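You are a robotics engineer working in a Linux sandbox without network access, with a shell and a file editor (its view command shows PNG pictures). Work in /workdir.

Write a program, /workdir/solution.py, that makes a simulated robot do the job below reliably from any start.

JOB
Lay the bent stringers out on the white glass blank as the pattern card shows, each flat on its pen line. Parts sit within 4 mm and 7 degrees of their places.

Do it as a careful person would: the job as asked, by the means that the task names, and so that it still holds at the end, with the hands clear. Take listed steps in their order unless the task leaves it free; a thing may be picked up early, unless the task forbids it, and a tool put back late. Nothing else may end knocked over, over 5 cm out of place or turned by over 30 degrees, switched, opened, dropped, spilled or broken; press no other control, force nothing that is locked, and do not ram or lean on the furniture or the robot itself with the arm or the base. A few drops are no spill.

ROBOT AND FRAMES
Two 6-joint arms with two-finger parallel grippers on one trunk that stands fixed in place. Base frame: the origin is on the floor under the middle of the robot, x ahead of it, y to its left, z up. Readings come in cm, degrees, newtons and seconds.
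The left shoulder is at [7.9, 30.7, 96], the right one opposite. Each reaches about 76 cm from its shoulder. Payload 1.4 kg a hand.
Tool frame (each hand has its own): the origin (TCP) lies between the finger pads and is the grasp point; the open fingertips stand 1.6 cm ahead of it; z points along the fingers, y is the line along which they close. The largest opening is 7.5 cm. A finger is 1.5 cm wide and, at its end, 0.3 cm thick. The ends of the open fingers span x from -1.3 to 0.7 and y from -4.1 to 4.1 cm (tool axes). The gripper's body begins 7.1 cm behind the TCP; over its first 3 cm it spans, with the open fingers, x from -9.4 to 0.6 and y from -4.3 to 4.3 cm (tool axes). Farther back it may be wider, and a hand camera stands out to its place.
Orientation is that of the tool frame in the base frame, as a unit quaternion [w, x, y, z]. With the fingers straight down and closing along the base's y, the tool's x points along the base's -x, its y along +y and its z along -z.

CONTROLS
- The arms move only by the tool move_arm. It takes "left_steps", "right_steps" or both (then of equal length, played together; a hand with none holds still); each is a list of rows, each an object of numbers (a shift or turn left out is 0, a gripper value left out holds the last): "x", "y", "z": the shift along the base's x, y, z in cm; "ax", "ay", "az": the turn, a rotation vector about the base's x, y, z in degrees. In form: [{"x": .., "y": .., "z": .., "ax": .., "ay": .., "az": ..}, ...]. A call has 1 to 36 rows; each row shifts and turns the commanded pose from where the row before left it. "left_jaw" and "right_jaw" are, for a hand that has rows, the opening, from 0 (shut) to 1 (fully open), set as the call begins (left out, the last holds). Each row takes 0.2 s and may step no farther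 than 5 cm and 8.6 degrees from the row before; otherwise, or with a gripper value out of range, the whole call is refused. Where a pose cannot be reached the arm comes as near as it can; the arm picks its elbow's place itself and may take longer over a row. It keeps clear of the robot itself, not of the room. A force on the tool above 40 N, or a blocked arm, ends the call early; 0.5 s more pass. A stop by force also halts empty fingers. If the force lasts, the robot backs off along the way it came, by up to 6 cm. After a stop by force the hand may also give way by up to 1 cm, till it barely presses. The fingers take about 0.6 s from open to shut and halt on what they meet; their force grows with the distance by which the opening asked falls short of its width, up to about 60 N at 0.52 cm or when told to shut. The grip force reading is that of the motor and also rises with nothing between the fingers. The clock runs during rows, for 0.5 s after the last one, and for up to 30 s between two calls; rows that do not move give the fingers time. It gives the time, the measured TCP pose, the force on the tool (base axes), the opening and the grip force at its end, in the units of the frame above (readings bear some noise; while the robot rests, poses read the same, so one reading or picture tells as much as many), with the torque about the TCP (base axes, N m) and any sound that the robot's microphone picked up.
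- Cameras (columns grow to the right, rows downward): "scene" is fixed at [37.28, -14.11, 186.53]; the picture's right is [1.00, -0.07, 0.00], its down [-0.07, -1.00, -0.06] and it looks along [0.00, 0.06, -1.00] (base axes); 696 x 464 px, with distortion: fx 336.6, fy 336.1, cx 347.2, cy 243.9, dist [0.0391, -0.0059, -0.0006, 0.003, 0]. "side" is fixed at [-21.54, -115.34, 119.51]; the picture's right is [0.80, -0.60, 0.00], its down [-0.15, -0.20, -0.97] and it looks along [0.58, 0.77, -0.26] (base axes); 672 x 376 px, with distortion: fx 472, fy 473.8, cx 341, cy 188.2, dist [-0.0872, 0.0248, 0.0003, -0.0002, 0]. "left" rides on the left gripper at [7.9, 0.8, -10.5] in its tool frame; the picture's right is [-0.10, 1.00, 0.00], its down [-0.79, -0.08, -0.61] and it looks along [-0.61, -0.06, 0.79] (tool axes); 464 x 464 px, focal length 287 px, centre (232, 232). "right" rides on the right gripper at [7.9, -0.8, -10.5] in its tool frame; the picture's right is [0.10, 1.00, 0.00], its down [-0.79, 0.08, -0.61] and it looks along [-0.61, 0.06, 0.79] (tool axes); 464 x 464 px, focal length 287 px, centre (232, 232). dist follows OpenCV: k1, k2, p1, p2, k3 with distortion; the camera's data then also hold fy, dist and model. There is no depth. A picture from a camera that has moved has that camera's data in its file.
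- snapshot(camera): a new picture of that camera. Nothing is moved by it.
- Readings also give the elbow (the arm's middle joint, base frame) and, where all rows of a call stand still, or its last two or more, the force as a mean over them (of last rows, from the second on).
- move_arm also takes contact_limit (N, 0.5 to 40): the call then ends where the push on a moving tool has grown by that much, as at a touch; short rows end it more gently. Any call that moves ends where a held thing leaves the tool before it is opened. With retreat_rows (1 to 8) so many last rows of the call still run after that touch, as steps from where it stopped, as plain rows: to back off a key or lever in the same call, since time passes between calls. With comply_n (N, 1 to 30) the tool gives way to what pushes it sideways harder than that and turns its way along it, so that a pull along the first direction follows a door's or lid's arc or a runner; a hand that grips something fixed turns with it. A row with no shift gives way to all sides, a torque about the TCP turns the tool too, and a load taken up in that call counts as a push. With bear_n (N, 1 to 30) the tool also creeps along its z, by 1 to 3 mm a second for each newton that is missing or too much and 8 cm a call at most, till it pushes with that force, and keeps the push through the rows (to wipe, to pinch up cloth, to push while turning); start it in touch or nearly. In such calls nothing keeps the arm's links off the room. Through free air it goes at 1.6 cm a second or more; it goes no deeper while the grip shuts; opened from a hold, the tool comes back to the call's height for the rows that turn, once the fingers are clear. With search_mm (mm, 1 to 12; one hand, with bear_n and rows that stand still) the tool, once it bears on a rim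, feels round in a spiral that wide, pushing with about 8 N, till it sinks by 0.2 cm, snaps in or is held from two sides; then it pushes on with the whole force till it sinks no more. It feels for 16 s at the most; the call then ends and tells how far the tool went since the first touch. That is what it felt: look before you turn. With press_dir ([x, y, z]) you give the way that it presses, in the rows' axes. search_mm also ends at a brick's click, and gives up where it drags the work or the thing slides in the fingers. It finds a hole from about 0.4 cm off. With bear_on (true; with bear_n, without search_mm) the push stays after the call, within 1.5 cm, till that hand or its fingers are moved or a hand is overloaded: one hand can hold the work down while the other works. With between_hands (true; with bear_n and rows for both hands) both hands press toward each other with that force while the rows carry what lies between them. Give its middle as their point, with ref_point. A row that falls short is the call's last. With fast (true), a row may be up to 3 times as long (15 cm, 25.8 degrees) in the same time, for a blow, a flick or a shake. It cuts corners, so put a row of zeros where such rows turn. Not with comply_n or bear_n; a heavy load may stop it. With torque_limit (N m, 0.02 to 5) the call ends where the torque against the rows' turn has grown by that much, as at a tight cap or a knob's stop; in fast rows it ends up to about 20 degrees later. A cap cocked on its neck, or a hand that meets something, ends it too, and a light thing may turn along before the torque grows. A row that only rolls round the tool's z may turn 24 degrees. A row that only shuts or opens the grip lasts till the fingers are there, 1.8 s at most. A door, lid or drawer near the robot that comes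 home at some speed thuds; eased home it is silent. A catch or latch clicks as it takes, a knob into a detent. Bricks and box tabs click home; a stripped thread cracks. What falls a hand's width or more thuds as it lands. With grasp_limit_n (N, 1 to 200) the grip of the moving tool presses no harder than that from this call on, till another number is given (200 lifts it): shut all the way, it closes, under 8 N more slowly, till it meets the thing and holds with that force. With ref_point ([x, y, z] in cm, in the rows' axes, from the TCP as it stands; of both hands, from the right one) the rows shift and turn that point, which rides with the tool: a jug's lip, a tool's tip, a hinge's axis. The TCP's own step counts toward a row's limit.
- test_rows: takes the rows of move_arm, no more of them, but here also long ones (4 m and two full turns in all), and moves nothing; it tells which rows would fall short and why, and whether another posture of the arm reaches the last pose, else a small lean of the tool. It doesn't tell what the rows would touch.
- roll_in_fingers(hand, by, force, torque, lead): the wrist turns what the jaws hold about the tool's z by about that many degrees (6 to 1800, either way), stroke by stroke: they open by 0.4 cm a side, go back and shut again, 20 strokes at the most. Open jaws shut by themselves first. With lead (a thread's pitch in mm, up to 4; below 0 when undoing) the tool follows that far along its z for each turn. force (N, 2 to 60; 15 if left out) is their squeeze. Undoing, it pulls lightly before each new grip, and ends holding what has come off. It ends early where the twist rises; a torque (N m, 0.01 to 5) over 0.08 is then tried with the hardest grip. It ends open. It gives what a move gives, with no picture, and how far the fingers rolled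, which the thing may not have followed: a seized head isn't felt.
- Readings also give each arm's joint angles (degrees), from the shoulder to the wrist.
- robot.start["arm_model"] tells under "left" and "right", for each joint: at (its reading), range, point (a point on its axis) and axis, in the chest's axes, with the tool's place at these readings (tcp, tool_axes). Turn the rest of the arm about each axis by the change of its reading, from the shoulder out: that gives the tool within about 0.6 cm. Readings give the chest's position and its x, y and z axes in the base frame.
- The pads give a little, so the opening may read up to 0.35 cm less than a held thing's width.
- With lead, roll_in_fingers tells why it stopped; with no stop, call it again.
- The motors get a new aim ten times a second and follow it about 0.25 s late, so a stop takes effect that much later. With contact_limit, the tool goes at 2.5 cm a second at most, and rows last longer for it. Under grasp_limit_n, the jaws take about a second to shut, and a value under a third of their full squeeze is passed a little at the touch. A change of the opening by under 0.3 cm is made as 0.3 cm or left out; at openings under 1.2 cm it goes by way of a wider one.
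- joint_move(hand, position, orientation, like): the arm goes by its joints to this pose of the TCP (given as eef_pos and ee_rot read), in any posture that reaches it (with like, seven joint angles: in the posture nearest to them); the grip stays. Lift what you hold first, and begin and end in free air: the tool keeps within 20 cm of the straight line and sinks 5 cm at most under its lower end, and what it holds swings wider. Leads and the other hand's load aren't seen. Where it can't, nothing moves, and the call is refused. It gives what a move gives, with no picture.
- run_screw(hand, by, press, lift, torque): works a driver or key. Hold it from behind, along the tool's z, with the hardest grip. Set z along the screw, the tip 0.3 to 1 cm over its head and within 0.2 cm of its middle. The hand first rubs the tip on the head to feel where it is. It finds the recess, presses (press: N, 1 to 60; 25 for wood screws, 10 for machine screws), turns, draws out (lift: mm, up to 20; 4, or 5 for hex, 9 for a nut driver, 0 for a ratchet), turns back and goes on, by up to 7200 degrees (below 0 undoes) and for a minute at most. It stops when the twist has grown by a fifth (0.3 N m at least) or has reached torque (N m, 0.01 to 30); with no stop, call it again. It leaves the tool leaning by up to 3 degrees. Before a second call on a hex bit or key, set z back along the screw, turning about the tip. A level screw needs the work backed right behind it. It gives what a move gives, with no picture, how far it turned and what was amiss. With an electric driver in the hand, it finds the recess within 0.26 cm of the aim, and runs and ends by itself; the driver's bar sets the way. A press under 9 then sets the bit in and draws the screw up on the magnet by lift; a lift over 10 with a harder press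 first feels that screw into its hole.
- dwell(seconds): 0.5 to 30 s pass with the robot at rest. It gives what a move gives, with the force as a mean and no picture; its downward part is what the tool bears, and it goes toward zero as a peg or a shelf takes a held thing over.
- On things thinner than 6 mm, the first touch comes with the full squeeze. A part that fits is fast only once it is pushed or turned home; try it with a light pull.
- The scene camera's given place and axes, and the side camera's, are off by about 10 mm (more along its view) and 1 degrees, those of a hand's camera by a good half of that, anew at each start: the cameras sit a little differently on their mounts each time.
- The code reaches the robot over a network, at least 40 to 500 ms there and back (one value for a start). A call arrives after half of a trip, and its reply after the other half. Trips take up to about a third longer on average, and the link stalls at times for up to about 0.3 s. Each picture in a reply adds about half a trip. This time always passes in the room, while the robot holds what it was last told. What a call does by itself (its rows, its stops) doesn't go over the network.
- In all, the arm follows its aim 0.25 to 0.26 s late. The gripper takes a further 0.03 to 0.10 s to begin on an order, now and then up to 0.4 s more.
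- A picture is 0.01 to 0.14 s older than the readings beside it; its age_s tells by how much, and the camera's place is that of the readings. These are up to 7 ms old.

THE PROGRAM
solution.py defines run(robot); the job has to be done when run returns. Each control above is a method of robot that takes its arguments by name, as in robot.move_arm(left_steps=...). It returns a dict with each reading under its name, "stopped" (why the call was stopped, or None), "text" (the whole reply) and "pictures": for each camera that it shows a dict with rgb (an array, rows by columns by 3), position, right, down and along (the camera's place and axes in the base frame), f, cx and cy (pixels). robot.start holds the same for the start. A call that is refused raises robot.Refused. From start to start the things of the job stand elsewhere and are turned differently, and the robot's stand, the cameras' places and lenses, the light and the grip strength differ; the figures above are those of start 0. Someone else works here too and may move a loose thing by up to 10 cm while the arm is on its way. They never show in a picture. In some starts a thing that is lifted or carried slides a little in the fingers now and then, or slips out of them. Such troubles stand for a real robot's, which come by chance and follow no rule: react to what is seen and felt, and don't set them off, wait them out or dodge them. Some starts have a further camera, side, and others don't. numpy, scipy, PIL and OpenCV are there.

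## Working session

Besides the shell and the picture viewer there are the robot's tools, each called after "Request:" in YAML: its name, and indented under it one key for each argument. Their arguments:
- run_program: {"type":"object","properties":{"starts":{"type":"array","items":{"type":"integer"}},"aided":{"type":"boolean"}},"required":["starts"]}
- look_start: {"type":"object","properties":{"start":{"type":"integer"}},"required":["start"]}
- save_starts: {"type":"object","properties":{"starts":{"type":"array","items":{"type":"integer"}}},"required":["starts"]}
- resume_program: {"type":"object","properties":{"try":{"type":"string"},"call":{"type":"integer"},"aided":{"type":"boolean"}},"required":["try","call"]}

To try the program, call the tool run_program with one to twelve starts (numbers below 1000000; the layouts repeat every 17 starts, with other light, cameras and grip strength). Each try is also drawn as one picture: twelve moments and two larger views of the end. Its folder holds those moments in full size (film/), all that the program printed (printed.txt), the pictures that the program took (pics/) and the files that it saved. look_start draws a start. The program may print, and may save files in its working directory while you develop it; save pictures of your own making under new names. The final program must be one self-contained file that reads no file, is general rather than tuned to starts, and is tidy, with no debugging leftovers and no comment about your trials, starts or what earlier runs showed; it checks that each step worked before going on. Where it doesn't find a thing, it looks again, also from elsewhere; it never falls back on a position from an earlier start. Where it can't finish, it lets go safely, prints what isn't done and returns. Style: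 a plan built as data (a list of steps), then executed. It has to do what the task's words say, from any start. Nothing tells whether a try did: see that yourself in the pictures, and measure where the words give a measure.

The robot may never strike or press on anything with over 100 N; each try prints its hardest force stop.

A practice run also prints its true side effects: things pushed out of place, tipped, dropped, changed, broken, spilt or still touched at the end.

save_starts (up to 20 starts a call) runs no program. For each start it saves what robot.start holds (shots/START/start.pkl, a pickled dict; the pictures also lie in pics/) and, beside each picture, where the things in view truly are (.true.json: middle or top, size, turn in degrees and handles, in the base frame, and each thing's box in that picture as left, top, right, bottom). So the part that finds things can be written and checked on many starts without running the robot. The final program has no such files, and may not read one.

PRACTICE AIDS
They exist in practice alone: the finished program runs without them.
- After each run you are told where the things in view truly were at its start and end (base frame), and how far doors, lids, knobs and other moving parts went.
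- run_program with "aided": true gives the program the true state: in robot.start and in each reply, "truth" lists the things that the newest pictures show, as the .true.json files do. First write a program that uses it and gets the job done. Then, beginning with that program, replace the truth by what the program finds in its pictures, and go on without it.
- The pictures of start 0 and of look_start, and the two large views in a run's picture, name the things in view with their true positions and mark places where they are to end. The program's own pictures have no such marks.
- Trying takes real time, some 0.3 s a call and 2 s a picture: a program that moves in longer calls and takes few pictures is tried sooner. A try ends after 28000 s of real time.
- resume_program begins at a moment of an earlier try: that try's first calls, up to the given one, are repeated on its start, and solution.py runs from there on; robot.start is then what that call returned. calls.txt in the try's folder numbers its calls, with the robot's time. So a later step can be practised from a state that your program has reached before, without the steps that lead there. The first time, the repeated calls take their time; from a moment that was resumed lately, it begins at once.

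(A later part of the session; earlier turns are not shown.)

```bash
cd /workdir/dev; cat p6_grasp.py
```

```text
# ------------------------------------------------------ planning the grasps

OPENINGS, LET_GO = (1.7, 1.2), 1.3
DEEPEST, DROP, HOVER = 0.42, 0.12, 4.5
Move = namedtuple("Move", "cost part goal hand tool opening pressed grip")


def finger_profile(z):
    """The finger's back edge, front edge and thickness at a tool z."""
    return [np.interp(-z, -FINGER[:, 0], FINGER[:, k]) for k in (1, 2, 3)]


def underside(opening, margin):
    """Points on the lower surface of the space that the fingers sweep as they shut, grown by a margin."""
    points = []
    for z in (TIP, 1.3, 0.9, 0.4, -0.4):
        back, front, thick = finger_profile(z)
        half = opening / 2 + thick + margin
        points += [(x, y, z) for x in np.linspace(back - margin, front + margin, 6 if z == TIP else 2)
                   for y in np.linspace(-half, half, 9)]
    return np.array(points)


def headroom(tools, points, relief):
    """How far each tool pose can sink before one of the points meets the relief."""
    P = apply(tools, points)
    return (P[..., 2] - relief.height(P)).min(-1)


def clearance(tools, opening, P):
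    """For each tool pose, the distance of rods through the points P from the space that the fingers sweep."""
    x, y, z = apply(inv(tools), np.vstack([P, np.zeros(3)])).transpose(2, 0, 1)
    back, front, thick = finger_profile(z)
    return np.max([back - x, x - front, abs(y) - opening / 2 - thick, z - TIP], 0).min(1) - ROD


def points_near(part, others):
    P = np.vstack([other.points() for other in others] + [np.zeros((0, 3))])
    return P[line_distance(P[:, :2], part.line()[:, :2]) < 2.5]


class Grasps:
    """The ways to pinch a part across one of its legs, with what each is likely to cost."""

    def __init__(self, part, others, relief, misses):
        self.part, self.card = part, relief.card
        found = [self.on_leg(leg, opening, points_near(part, others), relief)
                 for leg in range(len(part.shape) - 1) for opening in OPENINGS]
        self.cost, self.tools, self.openings, self.pressed, self.grips = (np.concatenate(a) for a in zip(*found))
        for miss in misses:
            self.cost += 1.5 * (np.linalg.norm(self.tools[:, :3, 3] - miss[:3, 3], axis=1) < 1.2)
        self.reach = {hand: self.reach_cost(hand, self.tools) for hand in SIDE}

    def on_leg(self, leg, opening, obstacles, relief):
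        line = self.part.line()
        a, b = line[leg], line[leg + 1]
        length = np.linalg.norm(b - a)
        t, way, pitch, roll = np.array(list(itertools.product(
            np.linspace(0.7, length - 0.7, round(length / 0.35) - 2), (1, -1),
            np.radians(np.arange(-40, 41, 10)), np.radians([0, 15, -15])))).T
        u, spots = way[:, None] * unit(b - a), a + t[:, None] * unit(b - a)
        y = Rotation.from_rotvec(u * roll[:, None]).apply(units(np.cross((0, 0, -1.0), u)))
        down = np.cross(u, y)
        z = Rotation.from_rotvec(y * pitch[:, None]).apply(down)
        R = np.stack([np.cross(y, z), y, z], 2)
        corner = np.c_[-0.55 * np.sign(pitch), 0 * t, TIP + 0 * t]
        tools = poses_of(R, spots - (R @ corner[..., None])[..., 0])
        sure, likely = (headroom(tools, underside(opening, margin), relief) for margin in (0.25, -0.1))
        pressed = likely < DEEPEST + 0.15
        depth = np.where(pressed, likely, DEEPEST)
        tools = raised(tools, -depth)
        own = np.delete(along_lines([line], 0.2, 0)[0], along_lines([line], 0.2, 0)[2] == leg, 0)
        free = clearance(tools, opening, np.vstack([obstacles, own]))
        middle = apply(inv(tools), line.mean(0, keepdims=True))[:, 0]
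        lean = np.arccos(-z[:, 2])
        cost = (2.5 * lean ** 2 + 1.5 * pitch ** 2 + 3 * abs(roll) + 0.12 * np.linalg.norm(middle, axis=1) + 0.2 * (middle[:, 0] < 0)
                + 5 * np.clip(0.8 - free, 0, 1) ** 2 + 3 * np.clip(depth + 0.1 - sure - 0.15 * pressed, 0, 0.6)
                + 10 * np.clip(0.08 - depth, 0, 1) + 0.5 * np.clip(1.2 - np.minimum(t, length - t), 0, 1)
                + 0.5 * (opening < OPENINGS[0]))
        keep = (free > 0.1) & (depth > -0.12) & (lean < 0.8)
        grips = poses_of(np.stack([u, y, down], 2), spots)
        return cost[keep], tools[keep], np.full(keep.sum(), opening), pressed[keep], grips[keep]

    def reach_cost(self, hand, tools):
        above = raised(tools, HOVER)
        margin = np.minimum(ik(hand, tools)[1], ik(hand, above)[1])
        cost, near = np.full(len(tools), np.inf), margin > 0.1
        if near.any():
            free = np.min([room(hand, T[near], OPENINGS[0], self.card) for T in (tools, above)], 0)
            cost[near] = np.where(free > 0.6, 12 * np.clip(0.35 - margin[near], 0, 1) ** 2 + 0.5 * np.clip(2.5 - free, 0, 2) ** 2, np.inf)
        return cost

    def best(self, goals, others):
        """The cheapest move that lays the part down as one of the goals (parts), or None."""
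        moves = []
        for goal, hand in itertools.product(goals, SIDE):
            some = np.flatnonzero(np.isfinite(self.reach[hand]))
            if len(some):
                lays = goal.T @ inv(self.part.T) @ self.tools[some]
                cost = (self.cost[some] + self.reach[hand][some] + self.reach_cost(hand, lays)
                        + 2.5 * np.arccos(np.clip(-lays[:, 2, 2], -1, 1)) ** 2 + 6 * lays[:, 2, 1] ** 2)
                cost[(clearance(lays, LET_GO, points_near(goal, others)) < 0.2) | (lays[:, 2, 2] > -0.65)] = np.inf
                k = some[cost.argmin()]
                moves.append(Move(cost.min(), self.part, goal, hand, self.tools[k], self.openings[k], self.pressed[k], self.grips[k]))
        return cheapest(moves)


def cheapest(moves):
    return min((move for move in moves if move and move.cost < np.inf), key=lambda move: move.cost, default=None)


def ways_to_lie(part, line):
    """The poses, as parts, in which a part covers a level polyline without being turned over."""
    goals = []
    for order in (line, line[::-1]):
        T = rigid_fit(part.shape, order)
        if abs(apply(T, part.shape) - order).max() < 0.2 and T[2, 2] * part.T[2, 2] > 0:
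            goals.append(Part(part.kind, T))
    return goals


def misfit(part, line):
    """How far a part is from lying on a polyline: the shift of its middle (cm) and its turn (degrees)."""
    def apart(goal):
        middle = pose(None, (part.shape.min(0) + part.shape.max(0)) / 2)
        return gap(part.T @ middle, goal.T @ middle)

    return min(map(apart, ways_to_lie(part, line)), key=lambda g: g[0] + g[1] / 15, default=(np.inf, np.inf))


def parking_places(part, relief, allowed, count=150):
    """Random level poses, among the allowed ones, in which the part would rest firmly; the nearest first."""
    random, goals = np.random.default_rng(0), []
    upright = pose(rx(0 if part.T[2, 2] > 0 else np.pi))
    for x, y, turn in random.uniform((-13, -46, -np.pi), (12, 46, np.pi), (2500, 3)):
        T = relief.table @ planar(x, y, turn, 0) @ upright
        P = apply(T, np.vstack([part.shape, part.samples]))
        heights = relief.height(P)
        around = relief.height(P + np.array([[[0.5, 0.5, 0]], [[0.5, -0.5, 0]], [[-0.5, 0.5, 0]], [[-0.5, -0.5, 0]]]))
        if (around.max() < min(heights.max() + 0.12, TABLE + 2.5) and apply(inv(relief.table), P)[:, 0].min() > 2 - TABLE_FRONT
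                and overhang(P[heights > heights.max() - 0.12], P.mean(0)) < -0.45 and allowed(P)):
            goals.append(Part(part.kind, raised(T, heights.max() + ROD - T[2, 3])))
            if len(goals) == count:
                break
    return sorted(goals, key=lambda goal: np.linalg.norm(goal.T[:2, 3] - (part.T[:2, 3] + relief.table[:2, 3]) / 2))


# ---------------------------------------------------------- moving the blank

LEAN, LIFT, INSET = math.radians(30), 0.9, 5.0


def squared(B):
    """The blank's pose with those of its axes that lie nearest to the robot's."""
    return B @ pose(rz(wrap(4 * heading(B)) / 4 - heading(B)))


def blank_grid(step):
    return flat(list(itertools.product(np.linspace(-BLANK_HALF, BLANK_HALF, round(2 * BLANK_HALF / step) + 1), repeat=2)))


def beyond_blank(B, P):
    """How far points lie outside the blank's outline; below zero inside."""
    return abs(apply(inv(B), P)[:, :2]).max(1) - BLANK_HALF


def resting_blank(x, y, turn, relief):
    """The pose in which the blank comes to rest with its middle there, and whether it neither rocks nor slopes much."""
    P = apply(planar(x, y, turn, 0), blank_grid(0.45))
    P[:, 2] = np.where(apply(inv(relief.table), P)[:, 0] > 0.5 - TABLE_FRONT, relief.height(P, relief.fixed), TABLE - 5)
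    rows = np.c_[P[:, :2] - (x, y), np.ones(len(P))]
    planes = np.array([linprog((dx, dy, 1), -rows, -P[:, 2], bounds=(None, None)).x for dx in (-1.2, 1.2) for dy in (-1.2, 1.2)])
    a, b, z = planes.mean(0)
    firm = np.ptp(planes[:, :2], axis=0).max() < 0.025 and math.hypot(a, b) < 0.14
    return pose(rot((b, -a, 0)) @ rz(turn), (x, y, z)) @ pose(None, (0, 0, BLANK_THICK)), firm


def outer_tip(hand):
    """The middle of the end of the open finger that faces away from the robot's middle."""
    return np.array([-0.05, SIDE[hand] * JAW / 2, TIP])


def outer_finger(hand):
    """Points on the end and the outside of that finger."""
    return np.array([(x, SIDE[hand] * (JAW / 2 + y), z) for z in (TIP, 1.2, 0.8, 0.4, 0, -0.6)
                     for back, front, thick in [finger_profile(z)]
                     for x in np.linspace(back, front, 5) for y in (0, thick)])


def blank_hold(B, hand, pitch, out=0.0, turn=(0, 0, 0)):
    """The tool's pose that leans outward and sets its outer fingertip against the foot of the blank's side."""
    s, B = SIDE[hand], squared(B)
    R = rot(turn) @ B[:3, :3] @ rot((-s * LEAN, pitch, 0)) @ DOWN
    return pose(R, apply(B, (0, s * (BLANK_HALF + out), -BLANK_THICK)) - R @ outer_tip(hand))


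def hold_pitch(hand, places, card):
    """The least pitch of the tool with which a hand can hold and lift the blank at all these places, or None."""
    for pitch in np.radians([0, -6, 6, -12, 12, -18, -24]):
        tools = np.array([raised(blank_hold(B, hand, pitch, out), up) for B in places for out in (1, -INSET) for up in (0, 4.5)])
        if ik(hand, tools)[1].min() > 0.06 and room(hand, tools, JAW, card).min() > 0.3:
            return pitch
    return None


def low_pose(B, relief):
    """The blank, leaning only sideways, as low as it can be carried there; if it tips, it soon meets the ground."""
    B, quarters = planar(*B[:2, 3], heading(squared(B)), 0), inv(squared(B)) @ B
    x, y = np.arange(-BLANK_HALF, BLANK_HALF, 0.4), np.linspace(-BLANK_HALF, BLANK_HALF, 57)
    under = [relief.height(apply(B, flat(list(itertools.product(x, y + dy)))), relief.fixed) for dy in np.arange(-2, 2.1)]
    ground = np.maximum(np.reshape(under, (-1, len(y))).max(0), TABLE + MAT_THICK)
    needed = ground + LIFT + 0.8 * (ground > TABLE + 0.5) * (abs(y) > 9)
    slope = min(np.linspace(-0.14, 0.14, 29), key=lambda a: (needed - a * y).max() + 2 * abs(a))
    return raised(B, (needed - slope * y).max() + BLANK_THICK) @ pose(rx(slope)) @ quarters


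class Clasp:
    """Both hands, with the blank between their outer fingers."""

    def __init__(self, pitches, start, relief):
        self.pitches, self.inset, self.rise = pitches, 0.0, {}
        self.shift, self.turn = ({arm: np.zeros(3) for arm in pitches} for _ in range(2))
        for arm, pitch in pitches.items():
            P = apply(blank_hold(start, arm.hand, pitch, 0.4), outer_finger(arm.hand))
            self.rise[arm] = max(-0.4, (relief.height(P, relief.fixed) - P[:, 2]).max())

    def hold(self, arm, B, out, up, turn=(0, 0, 0)):
        return raised(blank_hold(B, arm.hand, self.pitches[arm], out, turn), up + self.rise[arm])

    def go(self, B, out, up=0.0, step=0.5):
        """Commands the fingertips to so far outside and above their places on the blank at B."""
        slide({arm: arm.aim(shifted(self.hold(arm, B, out, up, self.turn[arm]), self.shift[arm]))
               for arm in self.pitches}, step, still=2)
        note("blank", self, B, out, up)

    def lacks(self, B, up):
        """What each fingertip lacks of its place."""
        return np.array([apply(self.hold(arm, B, 0, up), outer_tip(arm.hand)) - apply(arm.tool(), outer_tip(arm.hand))
                         for arm in self.pitches])

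    def make_up(self, B, up=0.0, shares=(0.7, 0.7, 0.8)):
        """Adds to the commands what the hands lack, except for the squeeze; tells whether they still hold."""
        lacks, across = self.lacks(B, up), squared(B)[:3, 1]
        inward = lacks @ across
        for arm, lack in zip(self.pitches, lacks - np.outer(inward - inward.mean(), across)):
            self.shift[arm] = np.clip(self.shift[arm] + lack * shares, -2, (2, 2, 4))
            turn = rotvec(self.hold(arm, B, 0, up)[:3, :3] @ arm.tool()[:3, :3].T)
            self.turn[arm] = np.clip(self.turn[arm] + 0.7 * turn, -0.2, 0.2)
        return inward[0] - inward[1] < 1.2 * self.inset

    def squeeze(self, B):
        """Closes in on the blank step by step, with the fingertips bearing only lightly on the table."""
        for _ in range(2):
            self.go(B, 0.9, 0.6, 1.0)
            self.make_up(B, 0.6)
        self.go(B, 0.9, -0.1)
        for self.inset in np.arange(0.0, INSET + 0.1):
            self.go(B, -self.inset, -0.1)
            self.make_up(B, shares=(0.6, 0, 0))
            for arm in self.pitches:
                self.shift[arm][2] += max(0, arm.force[2] - 5) / 20
            if np.ptp([arm.force[1] for arm in self.pitches]) > 38:
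                break

    def carry(self, B):
        self.go(B, -self.inset)
        if not self.make_up(B):
            raise Trouble("the blank slipped from the hands")

    def release(self, B):
        """Sets the blank down and takes the fingers off it."""
        self.go(B, -self.inset, -0.3, 0.3)
        for arm in self.pitches:
            self.shift[arm][2], self.turn[arm][:] = 0, 0
        self.go(B, 0.9, 0.1)
```

```bash
cd /workdir/dev; sed -n 1,300p p7_job.py
```

```text
# ------------------------------------------------------------------ the job

# Where a hand looks from: ahead of and outward from the middle of a place, and from which direction (degrees).
SURVEY = [(0, -5, 0), (0, 8, -70), (-7, 14, -35), (8, 14, 20), (-6, 28, 0), (7, 27, -90), (-11, 38, 35), (-3, 46, -30),
          (10, 44, 10), (15, 33, 50), (17, 18, -20), (3, 30, 80), (-12, 22, -80), (-10, 3, -40), (11, 0, -45)]
OVERVIEW = [(ahead, out, turn) for out in (4, 22, 40) for ahead, turn in ((-6, 0), (4, -45))]
CLOSE_LOOK = [(0, 0, 0), (1, -1, -75), (-1, 1, 75), (0, 0, -35)]
WIDE_LOOK = [(6, 6, 10), (5, -6, -70), (-6, -6, -20), (-5, 6, 70), (0, 0, 40), (0, 0, -45)]
BLANK_LOOK = [(-3, 3, 20), (4, 4, -25), (0, 1, -80)]
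# Shift (cm) and turn (degrees) up to which a part counts as laid: at first, after several tries, and with the blank aside.
GOOD, FAIR, ROUGH = (0.24, 4.0), (0.32, 5.5), (0.7, 9.0)
# How far a part may have turned and shifted since it was last seen: loose, just laid, and in the fingers.
LOOSE = (0.03, 0.03, 0.08, 0.35, 0.35, 0.05)
LAID = (0.005, 0.005, 0.08, 0.3, 0.3, 0.02)
HELD = (0.2, 0.08, 0.015, 0.35, 0.04, 0.08)
SQUEEZE, PRESS = 15.0, 0.45


class BlankMoved(Trouble):
    """The blank does not show where it is thought to be."""


class Job:
    """What the robot knows of the work, and the steps that do it."""

    def __init__(self, robot):
        self.robot = robot
        self.world = World({hand: inv(read_pose(robot.start, hand)) @ View(robot.start["pictures"][hand]).T for hand in SIDE})
        self.arms = {hand: Arm(robot, self.world, hand) for hand in SIDE}
        self.parts, self.misses, self.tries, self.parkings = [], [], [0] * len(PATTERN), 0
        self.relief = self.blank = self.home = self.unseen = self.held = None
        self.checked, self.surveys = False, 0

    # What is known

    def line(self, target):
        """Where the rod's middle belongs for one of the pattern's lines."""
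        return apply(self.blank, PATTERN[target][1] + (0, 0, ROD))

    def aside(self):
        far, angle = gap(self.blank, self.home)
        return far > 2.5 or angle > 12

    def laid(self, limit=None):
        """The parts that lie on their lines, by line."""
        limits = [limit or (ROUGH if self.aside() else GOOD if tries < 3 else FAIR) for tries in self.tries]
        return {target: part for target, (kind, _) in enumerate(PATTERN) for part in self.parts
                if part.kind == kind and not part.stale and np.linalg.norm(part.T[:3, 3] - self.line(target).mean(0)) < 1.2
                and np.all(np.less(misfit(part, self.line(target)), limits[target]))}

    def free_lines(self):
        laid = self.laid()
        return [target for target in range(len(PATTERN)) if target not in laid]

    def lacking(self, kind):
        known = [part for part in self.parts if part.kind == kind and len(self.misses_at(part)) < 3]
        return len(known) < sum(k == kind for k, _ in PATTERN)

    def pinned(self, part):
        P = apply(inv(self.blank), part.points())
        under = abs(P[:, :2]).max(1) < BLANK_HALF - 0.15
        return under.any() and P[under, 2].max() < -0.35

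    def in_the_way(self, part):
        """Whether the part lies on the blank, or where the blank is to go back to."""
        return min(beyond_blank(B, part.points()).min() for B in (self.blank, self.home)) < 0.3 and not self.pinned(part)

    def others(self, part):
        return [other for other in self.parts if other is not part]

    def misses_at(self, part):
        return [tool for kind, tool in self.misses if kind == part.kind and line_distance(tool[:2, 3], part.line()[:, :2]) < 2]

    def follow_blank(self):
        """Takes over the blank's pose from the world's model; the parts that lie on it go along."""
        now = self.world.pose("blank")
        for part in self.parts:
            if beyond_blank(self.blank, part.line()).max() < 0 and not self.pinned(part):
                part.T = now @ inv(self.blank) @ part.T
        self.blank = now

    # Looking

    def use(self, hand):
        """The arm, once the other one is out of its way."""
        for arm in self.arms.values():
            if arm.hand != hand and gap(arm.tool(), arm.rest)[0] > 4:
                arm.travel(arm.rest, JAW)
        return self.arms[hand]

    def tour(self, hand, middle, stations, distance):
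        """Pictures from stations round a place."""
        arm, views = self.use(hand), []
        for ahead, out, azimuth in stations:
            target = np.r_[middle[:2] + (ahead, SIDE[hand] * out), TABLE + 1]
            T = arm.look_pose(target, distance, SIDE[hand] * math.radians(azimuth))
            if T is not None:
                arm.travel(T, JAW)
                views.append(arm.picture())
        return views

    def both_tour(self, middle, stations, distance):
        away_first = sorted(SIDE, key=lambda hand: -gap(self.arms[hand].tool(), self.arms[hand].rest)[0])
        return [view for hand in away_first for view in self.tour(hand, middle, stations, distance)]

    def locate(self, view):
        """Works out where a view was taken from; tells whether the blank shows where it is thought to be."""
        rods, spread = [part.line() for part in self.parts], self.world.P.copy()
        for doubt in (0.01, 0.4):
            self.world.loosen("blank", doubt)
            fit, due = self.world.locate(view, learn=False, rods=rods)["blank"]
            note("locate", view, fit, due)
            if due[0] < 8 or fit[0] > 0.5 * due[0] or fit[1] > 0.5 * due[1] + 10:
                self.world.learn(view)
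                self.follow_blank()
                return True
        self.world.P = spread
        return False

    def look(self, arm):
        """A located picture from where the arm stands; the arm is aimed by it from then on."""
        view = arm.picture()
        if not self.locate(view):
            raise BlankMoved("the blank is not where it was")
        arm.error = view.T @ inv(self.world.mount(arm.hand)) @ inv(self.world.tool(arm.hand, view.joints))
        mark_rods(view, self.relief)
        note("look", view)
        return view

    def take_in(self, views, middle, reach):
        """Brings what is known of the parts within a rectangle into line with the located views."""
        self.relief, laid = Relief(self.world), self.laid().values()
        for view in views:
            mark_rods(view, self.relief)

        def inside(part):
            return np.all(abs(part.T[:2, 3] - middle[:2]) < reach)

        def borne_out(part):
            legs, against = (part.fit(views, spread=LAID) if part in laid else part.fit(views)).support(views)
            return against < 0.2 * legs.sum() + 0.3 and (part not in laid or legs.sum() > 2)

        kept = [part for part in self.parts if not inside(part) or not part.stale and borne_out(part)]
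        found = find_parts(views, self.relief, middle[:2] - reach - 5, middle[:2] + reach + 5, [p for p in kept if not p.stale])
        self.parts = found + [old for old in kept if not old.stale or not any(
            new.kind == old.kind and gap(new.T, old.T)[0] < 2.5 for new in found)]
        for part in self.parts:
            part.fresh = inside(part) and np.max(reach) < 7
        for part in found:
            part.stale = part.merit < 0.7 and not part.fresh
        note("parts", self, views)

    def study(self, views, middle, reach):
        if sum(not self.locate(view) for view in views) > 0.4 * len(views):
            raise BlankMoved("the blank is not where it was")
        self.take_in(views, middle, np.array(reach))

    def seek(self, part):
        """Looks closely where a part was, and farther round if it has gone."""
        middle, hand = part.T[:3, 3], "left" if part.T[1, 3] > 0 else "right"
        self.study(self.tour(hand, middle, CLOSE_LOOK, 20), middle, 5)
        if self.lacking(part.kind) and not any(p.kind == part.kind and p.fresh for p in self.parts
                                                           if p not in self.laid().values()):
            self.study(self.tour(hand, middle, WIDE_LOOK, 25), middle, 13)

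    def find_blank(self, guess, reach):
        """Finds the blank anew, within some cm of a guess, and looks over what lies on and round it."""
        views = self.both_tour(guess[:3, 3], BLANK_LOOK, 27)
        self.world.put("blank", blank_at(guess))
        for view in views:
            self.world.hide_fingers(view, 3)
            view.T = self.world.camera_model(view, self.world.x)[0]
        T, score = refine_search(self.world, "blank", views, (reach, reach), np.linspace(-3 * reach, 3 * reach, 15))
        note("find_blank", T[:3, 3], score)
        if score < 0.45:
            self.world.put("blank", blank_at(self.blank, 0.05))
            raise BlankMoved("the blank was not found")
        self.world.put("blank", blank_at(T, 0.2))
        self.world.loosen("blank", 1.0)
        for _ in range(2):
            for view in views:
                self.locate(view)
        self.study(views, self.blank[:3, 3], 14)

    # Planning the moves

    def moves_to_lines(self, grasps, free, others):
        """For each free line the best move that lays the part on it, clear of the other parts, or None."""
        moves = []
        for target in free:
            goals = [goal for goal in ways_to_lie(grasps.part, self.line(target))
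                     if all(goal.distance(other) > 0.7 or self.pinned(other) for other in others)]
            for goal in goals:
                goal.target = target
            moves.append(grasps.best(goals, others))
        return moves

    def parking_move(self, grasps, free):
        """The best move that sets a part down out of the way, where it can be taken again for a free line."""
        part, others, moves = grasps.part, self.others(grasps.part), []
        clearing, aside = self.in_the_way(part), self.aside()

        def allowed(P):
            return ((not clearing and not aside or min(beyond_blank(B, P).min() for B in (self.blank, self.home)) > 2)
                    and all(line_distance(P[:, :2], other.line()[:, :2]).min() > 1.6 for other in others))

        for goal in parking_places(part, self.relief, allowed):
            move = grasps.best([goal], others)
            onward = move and cheapest(self.moves_to_lines(Grasps(goal, others, self.relief, []), free, []))
            if onward or move and clearing:
                moves.append(move._replace(cost=move.cost + (onward.cost if onward else 10) + 3))
                if len(moves) == 15:
                    break
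        return cheapest(moves)

    def lateness(self, part):
        """What speaks for leaving a part till later: others lie on it, it is in nobody's way, or it is doubtful."""
        heights = [other.height_over(part) for other in self.others(part) if not self.pinned(other)]
        return (sum(np.interp(h, (-0.1, 0.15), (0, 12)) for h in heights if h is not None)
                + 6 * (not self.in_the_way(part)) + self.doubt(part))

    def doubt(self, part):
        return 40 * max(0, 0.7 - part.merit) + 2 * len(self.misses_at(part))

    def next_move(self):
        """The move to make next, or None if no known part can be brought nearer to its place."""
        self.relief, laid, options = Relief(self.world), self.laid(), []
        for kind in SHAPES:
            free = [t for t, (k, _) in enumerate(PATTERN) if k == kind and t not in laid and self.tries[t] < 8]
            loose = [part for part in self.parts if part.kind == kind and part not in laid.values()
                     and not self.pinned(part) and len(self.misses_at(part)) < (6 if part.merit > 0.7 else 2)]
            if free and loose:
                grasps = [Grasps(part, self.others(part), self.relief, self.misses_at(part)) for part in loose]
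                table = [self.moves_to_lines(g, free, self.others(g.part)) for g in grasps]
                costs = np.array([[(move.cost if move else 12) + self.doubt(part) - 4 * (misfit(part, self.line(t))[0] < 1.5)
                                   for t, move in zip(free, moves)] for part, moves in zip(loose, table)])
                options += [(self.lateness(loose[i]) + min(costs[i, j], 5.5), grasps[i], table[i][j], table[i], free)
                            for i, j in zip(*linear_sum_assignment(costs))]
        for _, grasps, move, moves, free in sorted(options, key=lambda option: option[0]):
            if move is None or move.cost > 5:
                move, unhindered = cheapest(moves), cheapest(self.moves_to_lines(grasps, free, []))
                if self.parkings < 14 and (not unhindered or unhindered.cost > 5 or not move and self.in_the_way(grasps.part)):
                    move = cheapest([move, self.parking_move(grasps, free)])
            if move:
                return move
        return None

    # Moving one part

    def open_up(self, arm, T):
        """The opening that gives the camera the best view and still has room."""
        return JAW if arm.room([T])[0] > 1 else 3.5

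    def check_hold(self, arm, part):
        if not 0.1 < arm.opening < 0.34:
            raise Trouble(f"the fingers do not hold the {part.kind} stringer; they are {arm.opening:.2f} cm apart")

    def pick(self, arm, move):
        """Pinches the part and lifts it; gives its pose in the tool and the frame of the pinch."""
        part, planned = move.part, move.part.T
        above = arm.cleared(raised(move.tool, HOVER))
        arm.travel(above, self.open_up(arm, above))
        view = self.look(arm)
        share = part.track(view, LOOSE, pose(None, part.T[:3, 3]))
        note("pick", self, move, share, gap(planned, part.T))
        if share < 0.75 and not part.fresh:
            part.T, part.stale = planned, True
            raise Trouble(f"the {part.kind} stringer is not where it was")
        if share < 0.5:
            part.T = planned
        tool, pinch = (part.T @ inv(planned) @ T for T in (move.tool, move.grip))
        self.misses.append((part.kind, tool))
        for other in self.others(part):
            height = other.height_over(part)
            other.stale |= height is not None and height > -0.1 and not self.pinned(other)
            other.fresh = False
        part.stale, self.checked = True, False
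        arm.jaws(move.opening)
        arm.slide(raised(tool, 1.4))
        arm.settle(raised(tool, 1.2), 0.2, 2)
        arm.nudge(raised(tool, -PRESS if move.pressed else 0), 0.6)
        if not move.pressed:
            arm.settle(tool, 0.15, 3)
        arm.jaws(0, SQUEEZE)
        note("shut", arm, tool)
        self.check_hold(arm, part)
        along = (inv(pinch) @ arm.tool() @ inv(tool) @ pinch)[0, 3]
        grip, pinch = inv(tool) @ pinch @ pose(None, (-along, 0, 0)) @ inv(pinch) @ part.T, inv(tool) @ pinch
        arm.load, self.held = apply(grip, part.shape), (arm, part, grip)
        arm.slide(raised(tool, 1.5), 0.5, still=0)
        arm.slide(arm.cleared(raised(tool, HOVER), 0), still=0)
        self.check_hold(arm, part)
        self.misses.pop()
        return grip, pinch

    def lay_pose(self, arm, goal, grip, planned):
        """The tool's pose that holds the part just over its goal, as level as the arm can."""
        for share in (1, 0.6, 0.3, 0):
```

```bash
cd /workdir/dev; sed -n 300,560p p7_job.py; cat dbg.py bench.py
```

```text
        for share in (1, 0.6, 0.3, 0):
            R = between(planned, goal.T @ inv(grip), share)[:3, :3]
            lack = goal.T[:3, :3] @ (R @ grip[:3, :3]).T
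            R = rz(math.atan2(lack[1, 0] - lack[0, 1], lack[0, 0] + lack[1, 1])) @ R
            T = pose(R, goal.T[:3, 3] - R @ grip[:3, 3])
            lowest = np.vstack([apply(T, fingertips(LET_GO)), apply(T @ grip, goal.shape) - (0, 0, ROD)])
            T = raised(T, DROP - ROD - (apply(inv(goal.T), lowest)[:, 2] * np.sign(goal.T[2, 2])).min())
            if ik(arm.hand, T)[1] > 0.05 and R[2, 2] < -0.6 and arm.room([T], LET_GO)[0] > 0:
                break
        return T

    def place(self, arm, move, grip, pinch):
        """Carries the held part over its goal, aims by what the camera shows, lets it go and sees how it lies."""
        part, goal, before = move.part, move.goal, self.blank
        planned, on_blank = goal.T @ inv(grip), inv(before) @ goal.T
        T = self.lay_pose(arm, goal, grip, planned)
        arm.travel(arm.cleared(raised(T, HOVER), 0), onward=raised(T, 2.0))
        for attempt in range(5):
            self.check_hold(arm, part)
            part.T = arm.tool() @ grip
            view = self.look(arm)
            part.T = arm.tool() @ grip
            share = part.track(view, np.multiply(HELD, 0.4 if attempt else 1), arm.tool() @ pinch)
            if share < 0.6:
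                part.T = arm.tool() @ grip
                share = part.track(view, np.multiply(HELD, 2.5), arm.tool() @ pinch)
            if share > 0.5:
                grip = inv(arm.tool()) @ part.T
            if goal.target is not None:
                goal.T = self.blank @ on_blank
            T = self.lay_pose(arm, goal, grip, planned)
            off = (arm.tool() @ grip - T @ grip)[:3, 3]
            note("hover", arm, share, off, gap(arm.tool(), T), grip)
            allowed = 0.4 if goal.target is None else 0.12 + 0.02 * attempt
            if np.linalg.norm(off[:2]) < allowed and off[2] < 0.2 and gap(arm.tool(), T)[1] < 2.5 or attempt == 4:
                break
            if off[2] > 0.8:
                arm.nudge(raised(T, 0.4))
            arm.settle(T, 0.08, 3)
        arm.jaws(LET_GO, SQUEEZE)
        arm.load, self.held, part.T = arm.load[:0], None, goal.T
        above = arm.cleared(raised(T, HOVER))
        arm.nudge(raised(arm.tool(), 1.2), 0.5, still=0)
        arm.slide(above, still=0)
        arm.jaws(self.open_up(arm, above))
        view = self.look(arm)
        share = part.track(view, LOOSE if goal.target is None else LAID, pose(None, part.T[:3, 3]))
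        part.stale, part.fresh, part.merit = share < 0.7, False, 1.0
        note("laid", self, move, share)

    def transfer(self, move):
        arm = self.use(move.hand)
        grip, pinch = self.pick(arm, move)
        if move.goal.target is None:
            self.parkings += 1
        else:
            self.tries[move.goal.target] += 1
        self.place(arm, move, grip, pinch)

    def let_go(self):
        """Sets down what the fingers hold, opens them and lifts them clear."""
        if self.held:
            (arm, part, grip), self.held = self.held, None
            part.T, low = arm.tool() @ grip, np.vstack([underside(LET_GO, 0.3), arm.load])
            if arm.opening > 0.1:
                arm.slide(raised(arm.tool(), 0.3 - headroom(arm.tool()[None], low, self.relief)[0]))
            part.T = raised(part.T, self.relief.height(part.points()).max() + ROD - part.T[2, 3])
        for arm in self.arms.values():
            arm.load = arm.load[:0]
            if arm.opening < LET_GO - 0.2:
                arm.jaws(LET_GO, SQUEEZE)
            if gap(arm.cleared(arm.tool()), arm.tool())[0] > 0.6:
                arm.slide(arm.cleared(arm.tool()), 1.0)

    def attempt(self, action, *details):
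        """Does something; after a trouble it lets go, finds the blank again if need be, and tells so."""
        try:
            return action(*details)
        except (Trouble, self.robot.Refused) as trouble:
            print("Trouble:", trouble)
            try:
                self.let_go()
                if isinstance(trouble, BlankMoved):
                    aside = self.aside()
                    self.find_blank(self.blank, 12)
                    self.home = self.home if aside else self.blank
            except (Trouble, self.robot.Refused) as further:
                print("Trouble:", further)
            return False

    def advance(self):
        """Makes the next move, or takes the look that it needs; tells whether nothing is left to do."""
        move, wanted = self.next_move(), [PATTERN[target][0] for target in self.free_lines()]
        for part in self.parts:
            if part.stale and (self.in_the_way(part) or (part is move.part if move else part.kind in wanted)):
                self.seek(part)
                return False
        if move:
            self.transfer(move)
        return not move

    # Moving the blank

    def aside_pose(self):
        """The place for the blank that bares the most of what it has hidden so far, or None."""
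        (x, y, _), turn, options = self.home[:3, 3], heading(self.blank), []
        loose = np.vstack([part.points() for part in self.parts if part not in self.laid().values()] + [np.zeros(3)])
        for dx, dy in itertools.product(np.arange(-12, 5, 1.5), np.arange(-33, 34, 1.5)):
            B = planar(x + dx, y + dy, turn, TABLE + 1.5)
            corners, bared = apply(B, blank_grid(5)), (beyond_blank(B, self.unseen) > 1.5).sum()
            on_card = apply(inv(self.relief.card), corners)
            if (bared > 5 and corners[:, 0].min() > BEAM[1, 0] + 0.5 and beyond_blank(B, loose).min() > 0.5
                    and not ((on_card[:, 0] > -1.5) & (abs(on_card[:, 1]) < CARD_HALF + 2)).any()):
                pitches = [hold_pitch(hand, (self.blank, B), self.relief.card) for hand in SIDE]
                if None not in pitches:
                    options.append((bared - 150 * sum(map(abs, pitches)) - 2 * abs(dx) - 0.1 * abs(dy), x + dx, y + dy))
        resting = (resting_blank(x, y, turn, self.relief) for _, x, y in sorted(options, reverse=True)[:80])
        return next((B for B, firm in resting if firm), None)

    def carry_blank(self, goal):
        """Squeezes the blank between both hands, lifts it and sets it down at the goal."""
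        pitches = {arm: hold_pitch(hand, (self.blank, goal), self.relief.card) or 0.0 for hand, arm in self.arms.items()}
        for arm, pitch in pitches.items():
            arm.travel(raised(blank_hold(self.blank, arm.hand, pitch, 1.0), 4), JAW)
        for arm in pitches:
            self.look(arm)
        start, self.relief, self.checked = self.blank, Relief(self.world), False
        shares = np.linspace(0, 1, int(gap(start, goal)[0] / 3) + 2)
        way = [low_pose(between(start, goal, share), self.relief) for share in (0, *shares, 1)]
        clasp, at, doubt = Clasp(pitches, start, self.relief), start, 7
        try:
            clasp.squeeze(start)
            for B in way:
                clasp.carry(B)
                at = B
            clasp.release(goal)
            doubt = 3
        except Trouble as trouble:
            print("Trouble:", trouble)
            goal = resting_blank(*at[:2, 3], heading(at), self.relief)[0]
        slide({arm: raised(arm.reading, 4) for arm in pitches}, 1.0)
        self.find_blank(goal, doubt)

    # The steps of the plan; each tells whether it worked

    def stand_aside(self):
        self.let_go()
        for arm in self.arms.values():
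            arm.travel(arm.rest, JAW)
        return True

    def find_bench(self):
        """Finds the blank and the two slabs roughly, in the fixed camera's picture or else in the hands'."""
        layout = find_layout([View(self.robot.snapshot(camera="scene")["pictures"]["scene"])])
        if layout is None:
            views = self.both_tour(IN_FRONT, OVERVIEW, 32)
            for view in views:
                self.world.hide_fingers(view, 22)
            layout = find_layout(views)
        for name, (x, y, turn) in zip(("left", "blank", "right"), layout or ()):
            T = planar(x, y, turn - np.pi / 2, TABLE + (0.85 if name == "blank" else SLAB_THICK))
            self.world.put(name, blank_at(T, pen=False) if name == "blank" else slab_at(T))
        return layout is not None

    def survey(self):
        """Looks over the whole table, and works out where everything is."""
        views = self.both_tour(self.world.middle(), SURVEY, 26)
        build_world(self.world, views)
        self.blank = self.home = self.world.pose("blank")
        self.unseen = apply(self.home, blank_grid(1.0))
        self.take_in(views, self.world.middle() + (2.5, 0), np.array([19.5, 49]))
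        return bool(self.parts)

    def lay_out(self):
        """Lays all the parts that are known and free on their lines."""
        return any(self.attempt(self.advance) for _ in range(60))

    def look_again(self):
        """If lines are free, and not for want of pinned parts, looks over the table anew and lays out what shows."""
        if not self.free_lines() or len(self.unseen) and any(map(self.pinned, self.parts)):
            return True
        self.surveys += 1
        stations = [(ahead + 2 * (-1) ** self.surveys, out + 2, -azimuth) for ahead, out, azimuth in SURVEY]
        self.study(self.both_tour(self.world.middle(), stations, 24), self.world.middle() + (2.5, 0), (19.5, 49))
        return self.lay_out()

    def uncover(self):
        """While lines are bare, sets the blank aside and lays out what lay under it."""
        for _ in range(3):
            goal = self.aside_pose() if len(self.laid(ROUGH)) < len(PATTERN) else None
            if goal is None:
                break
            self.carry_blank(goal)
            self.study(self.both_tour(self.home[:3, 3], WIDE_LOOK[:4], 24), self.home[:3, 3], 14)
            self.lay_out()
            self.unseen = self.unseen[beyond_blank(self.blank, self.unseen) < 1.5]
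        return True

    def put_back(self):
        """Returns the blank to where it lay."""
        if self.aside():
            self.carry_blank(planar(*self.home[:2, 3], heading(self.home), TABLE + MAT_THICK + BLANK_THICK))
        return not self.aside()

    def check(self):
        """Looks at the laid parts from all sides, and sets right those that are off."""
        if not self.checked:
            self.study(self.both_tour(self.blank[:3, 3], BLANK_LOOK, 22), self.blank[:3, 3], 13)
            self.checked = True
            note("check", self)
        return self.lay_out()

    def done(self):
        return self.checked and not self.free_lines()


PREPARE = [("move the hands aside", Job.stand_aside),
           ("find the blank and the slabs", Job.find_bench),
           ("survey the table", Job.survey)]
WORK = [("lay the stringers out", Job.lay_out),
        ("look again for missing stringers", Job.look_again),
        ("fetch stringers from under the blank", Job.uncover),
        ("put the blank back", Job.put_back),
        ("check the pattern", Job.check)]
PLAN = PREPARE + 3 * WORK


def run(robot):
    job = Job(robot)
    for name, step in PLAN:
        if job.done():
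            break
        note("STEP", name)
        if not any(job.attempt(step, job) for _ in range(3)):
            print("Not done:", name)
            if (name, step) in PREPARE:
                break
    job.attempt(job.stand_aside)
    note("end", job)
    if job.blank is not None:
        for target in job.free_lines():
            print(f"Not done: a {PATTERN[target][0]} line has no stringer on it")


# ---- development log
import pickle, time
np.set_printoptions(precision=2,suppress=True,linewidth=200)
_LOG=open('debug.txt','w'); _T0=time.time(); _N=[0]; _VIEWS=[]; _FIT=['']; _REP=[]
_NAMES={'long corner stringer':'black','short corner stringer':'red','hook stringer':'orange','square loop stringer':'green','zigzag stringer':'blue'}
def _w(*a): print(f"[{_N[0]}]",*a,file=_LOG,flush=True)
_print=print
def print(*a,**k):
    if 'file' in k: return _print(*a,**k)
    _w('##',*a); _print(*a,**k)
def _slim(v): return dict(rgb=cv2.imencode('.jpg',v.rgb,[1,92])[1],T=v.T,f=v.f,centre=v.centre,hand=v.hand,opening=v.opening,joints=v.joints,n=_N[0],lines=[])
def _c(p): return p.T[:3,3].round(1)
def note(tag,*a):
    if tag=='look': _VIEWS.append(_slim(a[0])); _VIEWS[-1]['tag']='look'; _VIEWS[-1]['fit']={'blank':_FIT[0]}; _VIEWS[-1]['slack']=a[0].slack
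    elif tag=='locate':
        _FIT[0]=f'{a[1]}/{a[2]}'
        if a[2][0]>=8 and a[1][0]<0.6*a[2][0]: _w('   weak',_FIT[0],a[0].slack)
    elif tag=='check':
        job=a[0]; _w('CHECK',len(job.laid()),' '.join(f'{t}:{m[0]:.2f}/{m[1]:.0f}' for t,p in job.laid().items() for m in [misfit(p,job.line(t))]))
    elif tag=='parts':
        job,views=a; _w('PARTS',len(job.parts),len(views),' '.join(f"{p.kind[:3]}{_c(p)}{p.merit:.2f}" for p in job.parts if not hasattr(p,'_m')))
        for p in job.parts: p._m=p.merit
        if len(views)<13:
            for v in views: _VIEWS.append(_slim(v)); _VIEWS[-1]['tag']='scan'; _VIEWS[-1]['lines']=[p.line() for p in job.parts]
    elif tag=='pick':
        job,m,share,g=a; _VIEWS[-1]['tag']='pick'; _VIEWS[-1]['lines']=[m.part.line()]
        _w(f"PICK v{len(_VIEWS)-1} {m.part.kind} {_c(m.part)} ->{m.goal.target} {m.hand} cost {m.cost:.1f} open {m.opening} pr {m.pressed} z {m.tool[:3,2]} share {share:.2f} moved {g[0]:.2f} {g[1]:.1f} t={time.time()-_T0:.0f}")
    elif tag=='shut':
        arm,tool=a; _w(f"  shut w {arm.opening:.2f} off {apply(inv(tool),arm.tool()[:3,3])} F {arm.force.round(0)}")
    elif tag=='hover':
        arm,share,off,g,grip=a; _VIEWS[-1]['tag']='hover'; _VIEWS[-1]['lines']=[p.line() for p in _JOB[0].parts]
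        _w(f"  hover v{len(_VIEWS)-1} share {share:.2f} off {off} ang {g[1]:.1f} grip {grip[:3,3]} n {grip[:3,2]} F {arm.force.round(0)} sl {_VIEWS[-1]['slack']} {_VIEWS[-1]['fit']['blank']}")
    elif tag=='laid':
        job,m,share=a; _VIEWS[-1]['tag']='laid'; _VIEWS[-1]['lines']=[p.line() for p in job.parts]
        _w(f"  laid v{len(_VIEWS)-1} share {share:.2f}",'' if m.goal.target is None else np.round(misfit(m.part,job.line(m.goal.target)),2),len(job.laid()))
    elif tag=='blank':
        k,B,out,up=a; t=''; rb=_JOB[0].robot
        if 'truth' in rb.start and k.inset:
            T=rb.snapshot(camera='scene')['truth']; T=T if isinstance(T,list) else T['things']; x=[t for t in T if 'blank' in t['name']][0]; t=f"TRUE {x['centre']} {x['yaw']} tilt {x['tilt']}"
        _w('blank',B[:3,3].round(1),f"roll {np.degrees(squared(B)[2,1]):.0f} out {out:.1f}",*[f"| {(-d).round(1)} {np.degrees(rotvec(m.tool()[:3,:3]@k.hold(m,B,0,0)[:3,:3].T)).round(0)} F{m.force.round(0)}" for m,d in zip(k.pitches,k.lacks(B,0))],t)
    elif tag=='end':
        job=a[0]; _w('END',len(job.laid()),job.world.pose('blank')[:3,3],f"t={time.time()-_T0:.0f}")
    else: _w(tag,*a)
_JOB=[None]; _init=Job.__init__
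def _i(self,robot): _JOB[0]=self; _init(self,robot)
Job.__init__=_i
class _R:
    def __init__(s,r): s._r=r; s.start=r.start; s.Refused=r.Refused
    def __getattr__(s,k):
        f=getattr(s._r,k)
        def g(**o):
            _N[0]+=1; r=f(**o)
            _REP.append((k,o,{q:({c:{x:y for x,y in p.items() if x!='rgb'} for c,p in v.items()} if q=='pictures' else v) for q,v in r.items() if q!='text'},{h:m.command for h,m in _JOB[0].arms.items()}))
            return r
        return g
_run=run
def run(robot):
    for h in SIDE:
        if h not in robot.start['pictures']: robot.start['pictures'][h]=robot.snapshot(camera=h)['pictures'][h]
    try: _run(_R(robot))
    finally:
        pickle.dump(_VIEWS,open('views.pkl','wb')); pickle.dump((robot.start,_REP),open('replies.pkl','wb'))
        j=_JOB[0]; pickle.dump(dict(parts=[(p.kind,p.T) for p in j.parts],x=j.world.x,blank=j.world.pose('blank')),open('end.pkl','wb'))
import sys,pickle,time; sys.path.insert(0,'/workdir/dev')
import lib
from lib import *
from multiprocessing import Pool
np.set_printoptions(precision=2,suppress=True,linewidth=200)
def view_of(e,W):
    p=dict(e['pic']); p['rgb']=cv2.imread(p['rgb'])[...,::-1].copy(); return hand_view(p,e['hand'],e['opening'],W.nominal[e['hand']])
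def load(name):
    ev=pickle.load(open(f'/tmp/rp/{name}.pkl','rb')); k=max(i for i,e in enumerate(ev) if 'survey' in e)
    return pickle.loads(ev[k]['world']),ev[k+1:]
def restore(W,e):
    b=e['before']; W.x,W.P=b['x'].copy(),b['P'].copy(); W.things['blank'].base=b['blank'].copy()
def overlay(W,v,rods=()):
    im=cv2.resize(v.rgb[...,::-1],None,fx=2,fy=2,interpolation=cv2.INTER_CUBIC).copy(); x=v.state[0]
    im[cv2.resize(v.blind,None,fx=2,fy=2)>0]//=2
    for n,t in W.things.items():
        T=W.pose(n,x)
        for P,*_ in t.marks(apply(inv(T),v.T[:3,3])):
            P=apply(T,P); P=P[(P-v.T[:3,3])@v.T[:3,2]>3]
            for u in v.project(P)*2+.5: cv2.circle(im,tuple(np.clip(u,-99,2000).round().astype(int)),1,(0,200,0),-1)
        for u in v.seen[n][0][:,3:5]*2+.5: cv2.circle(im,tuple(u.round().astype(int)),1,(255,0,255),-1)
    return im
def sheet(ims,cols,f,s=620):
    ims=[cv2.resize(i,(s,s),interpolation=cv2.INTER_AREA) for i in ims]; ims+=[ims[0]*0]*(-len(ims)%cols)
    cv2.imwrite(f,np.vstack([np.hstack(ims[i:i+cols]) for i in range(0,len(ims),cols)]))
RUNS='019_start32 019_start23 019_start27 019_start28 019_start19 019_start25 019_start17 019_start18 018_start3 018_start9'.split()
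```

```bash
cd /workdir/dev; cat replay.py b1.py b2.py sub.py tr.sh s2.py; ls /tmp/rp; nproc; free -g
```

```text
"""replay.py run [last call]: feeds a run's recorded replies to its own solution.py; dumps every locate's inputs."""
import sys,os,glob,pickle,importlib.util,numpy as np,cv2,copy
from multiprocessing import Pool
class Stop(BaseException): pass
class Robot:
    class Refused(Exception): pass
    def __init__(s,run,last):
        s.start,s.R=pickle.load(open(run+'/replies.pkl','rb')); s.n=0; s.last=min(last,len(s.R)); s.bad=0
        s.pics=sorted((f for f in glob.glob(run+'/pics/*.png') if not os.path.basename(f).startswith('000')),key=lambda f:int(os.path.basename(f).split('_')[0]))
    def __getattr__(s,k):
        def f(**o):
            if s.n>=s.last or s.R[s.n][0]!=k: raise Stop(f'{s.n} {k}')
            r=copy.deepcopy(s.R[s.n][2]); s.n+=1
            if k=='snapshot':
                s.file=s.pics.pop(0); p=r['pictures'][o['camera']]; p['rgb']=cv2.imread(s.file)[...,::-1].copy(); s.pic={**p,'rgb':s.file,'call':s.n}
            return r
        return f
def load(path):
    spec=importlib.util.spec_from_file_location('lib',path); m=importlib.util.module_from_spec(spec); sys.modules['lib']=m; spec.loader.exec_module(m); return m
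def job(name):
    cv2.setNumThreads(1)
    run='/workdir/runs/'+name; os.makedirs('/tmp/rp/'+name,exist_ok=True); os.chdir('/tmp/rp/'+name)
    sys.stdout=open('out.txt','w')
    m=load(run+'/solution.py'); rb=Robot(run,10**6); ev=[]
    pic,loc,put,bw=m.Arm.picture,m.Job.locate,m.World.put,m.build_world
    def picture(self):
        v=pic(self); v.src=dict(pic=rb.pic,hand=v.hand,opening=v.opening); return v
    def locate(self,view):
        rods=[(p.kind,m.inv(self.blank)@p.T,p.T,p.stale) for p in self.parts]
        W=self.world; before=dict(x=W.x.copy(),P=W.P.copy(),blank=W.things['blank'].base.copy())
        ok=loc(self,view); ev.append(dict(view.src,rods=rods,ok=ok,T=view.T,B=W.pose('blank'),before=before,n=rb.n)); return ok
    def build(world,views):
        ev.append(dict(survey=[v.src for v in views],layout={n:world.pose(n) for n in world.things},mounts=world.nominal)); bw(world,views)
        ev[-1]['world']=pickle.dumps(world)
    m.Arm.picture,m.Job.locate,m.build_world=picture,locate,build
    try: m.run(rb); res='end'
    except Stop as e: res=f'stop {e}'
    pickle.dump(ev,open('/tmp/rp/'+name+'.pkl','wb')); sys.stdout=sys.__stdout__
    return f'{name} {res} of {len(rb.R)}, {len(ev)} events'
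if __name__=='__main__':
    with Pool(2,maxtasksperchild=1) as p:
        for s in p.imap(job,sys.argv[1:]): print(s,flush=True)
from bench import *
for r in RUNS:
    W,ev=load(r); print(r,len(ev),[(i,e['n']) for i,e in enumerate(ev) if not e['ok']])
    B=np.array([e['B'][:3,3] for e in ev]); 
    print('   z',np.percentile(B[:,2],[0,10,50,90,100]), 'first',B[0],'med',np.median(B,0))
from bench import *
ims=[]
for a in sys.argv[1:]:
    r,i=a.split(':'); W,ev=load([x for x in RUNS if x.endswith('start'+r)][0]); e=ev[int(i)]; restore(W,e); v=view_of(e,W)
    rods=[Part(k,T).line() for k,_,T,_ in e['rods']]
    W.loosen('blank',.01); fit=W.locate(v,learn=False,rods=rods); print(a,v.slack,{k:f"{f[0]}/{f[1]}" for k,f in fit.items()},v.T[:3,3],W.pose('blank',v.state[0])[:3,3],np.degrees(v.own[:3]),v.own[3:])
    ims.append(overlay(W,v))
sheet(ims,3,'/tmp/a.png',640)
def sub(f,*pairs):
    s=open(f).read()
    for a,b in zip(pairs[::2],pairs[1::2]):
        assert s.count(a)==1,(f,a,s.count(a))
        s=s.replace(a,b)
    open(f,'w').write(s)
#!/bin/bash
# tr.sh run : troubles with the lines before them
for r in "$@"; do echo "== $r"; grep -v "hover\|\] blank\|laid" /workdir/runs/$r/debug.txt | sed 's/the force on the tool.*//; s/ t=.*//; s/Trouble: the //; s/fingers do not hold the//; s/ stringer; they are//' | grep -B2 "##" | grep -v "^--\|PARTS\|STEP" | cut -c1-150; done
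import re,glob,sys,numpy as np
np.set_printoptions(precision=2,suppress=True,linewidth=200)
rows=[]
for f in sorted(sum((glob.glob(f'/workdir/runs/{a}*/debug.txt') for a in sys.argv[1:]),[])):
    L=open(f).read().split('\n')
    for a,b in zip(L,L[1:]):
        m=re.search(r'PICK v\d+ (\w+) \[(.*?)\] ->(\w+) (\w+) cost ([\d.]+) open ([\d.]+) pr (\w+)',a)
        n=re.search(r'shut w ([\d.]+) off \[(.*?)\] F \[(.*?)\]',b)
        if m and (n or 'stopped' in b):
            p=np.array(m[2].split(),float); r=np.hypot(p[0]-6,p[1]-(30 if m[4]=='left' else -30))
            rows.append((r,m[7]=='True',float(n[1]) if n else -1,float(n[3].split()[2]) if n else 40,float(n[2].split()[2]) if n else 0,p[2],float(m[5]),f.split('/')[3][4:]+a[:6]+m[1]))
A=np.array([r[:7] for r in rows]); ok=(A[:,2]>.1)&(A[:,2]<.34)
for pr in (1,0):
    for lo,hi in ((0,25),(25,30),(30,35),(35,40),(40,45),(45,50),(50,70)):
        m=(A[:,1]==pr)&(A[:,0]>=lo)&(A[:,0]<hi)
        if m.any(): print(pr,lo,hi,m.sum(),'fail',(m&~ok).sum(),'Fz',np.percentile(A[m,3],[0,25,50,75,100]),'off',np.percentile(A[m,4],[0,50,100]))
for r,o in zip(rows,ok):
    if not o: print(np.array(r[:7]),r[7])
018_start3
018_start3.pkl
018_start9
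018_start9.pkl
019_start17
019_start17.pkl
019_start18
019_start18.pkl
019_start19
019_start19.pkl
019_start23
019_start23.pkl
019_start25
019_start25.pkl
019_start27
019_start27.pkl
019_start28
019_start28.pkl
019_start32
019_start32.pkl
2
               total        used        free      shared  buff/cache   available
Mem:               3           0           3           0           0           3
Swap:              0           0           0
```

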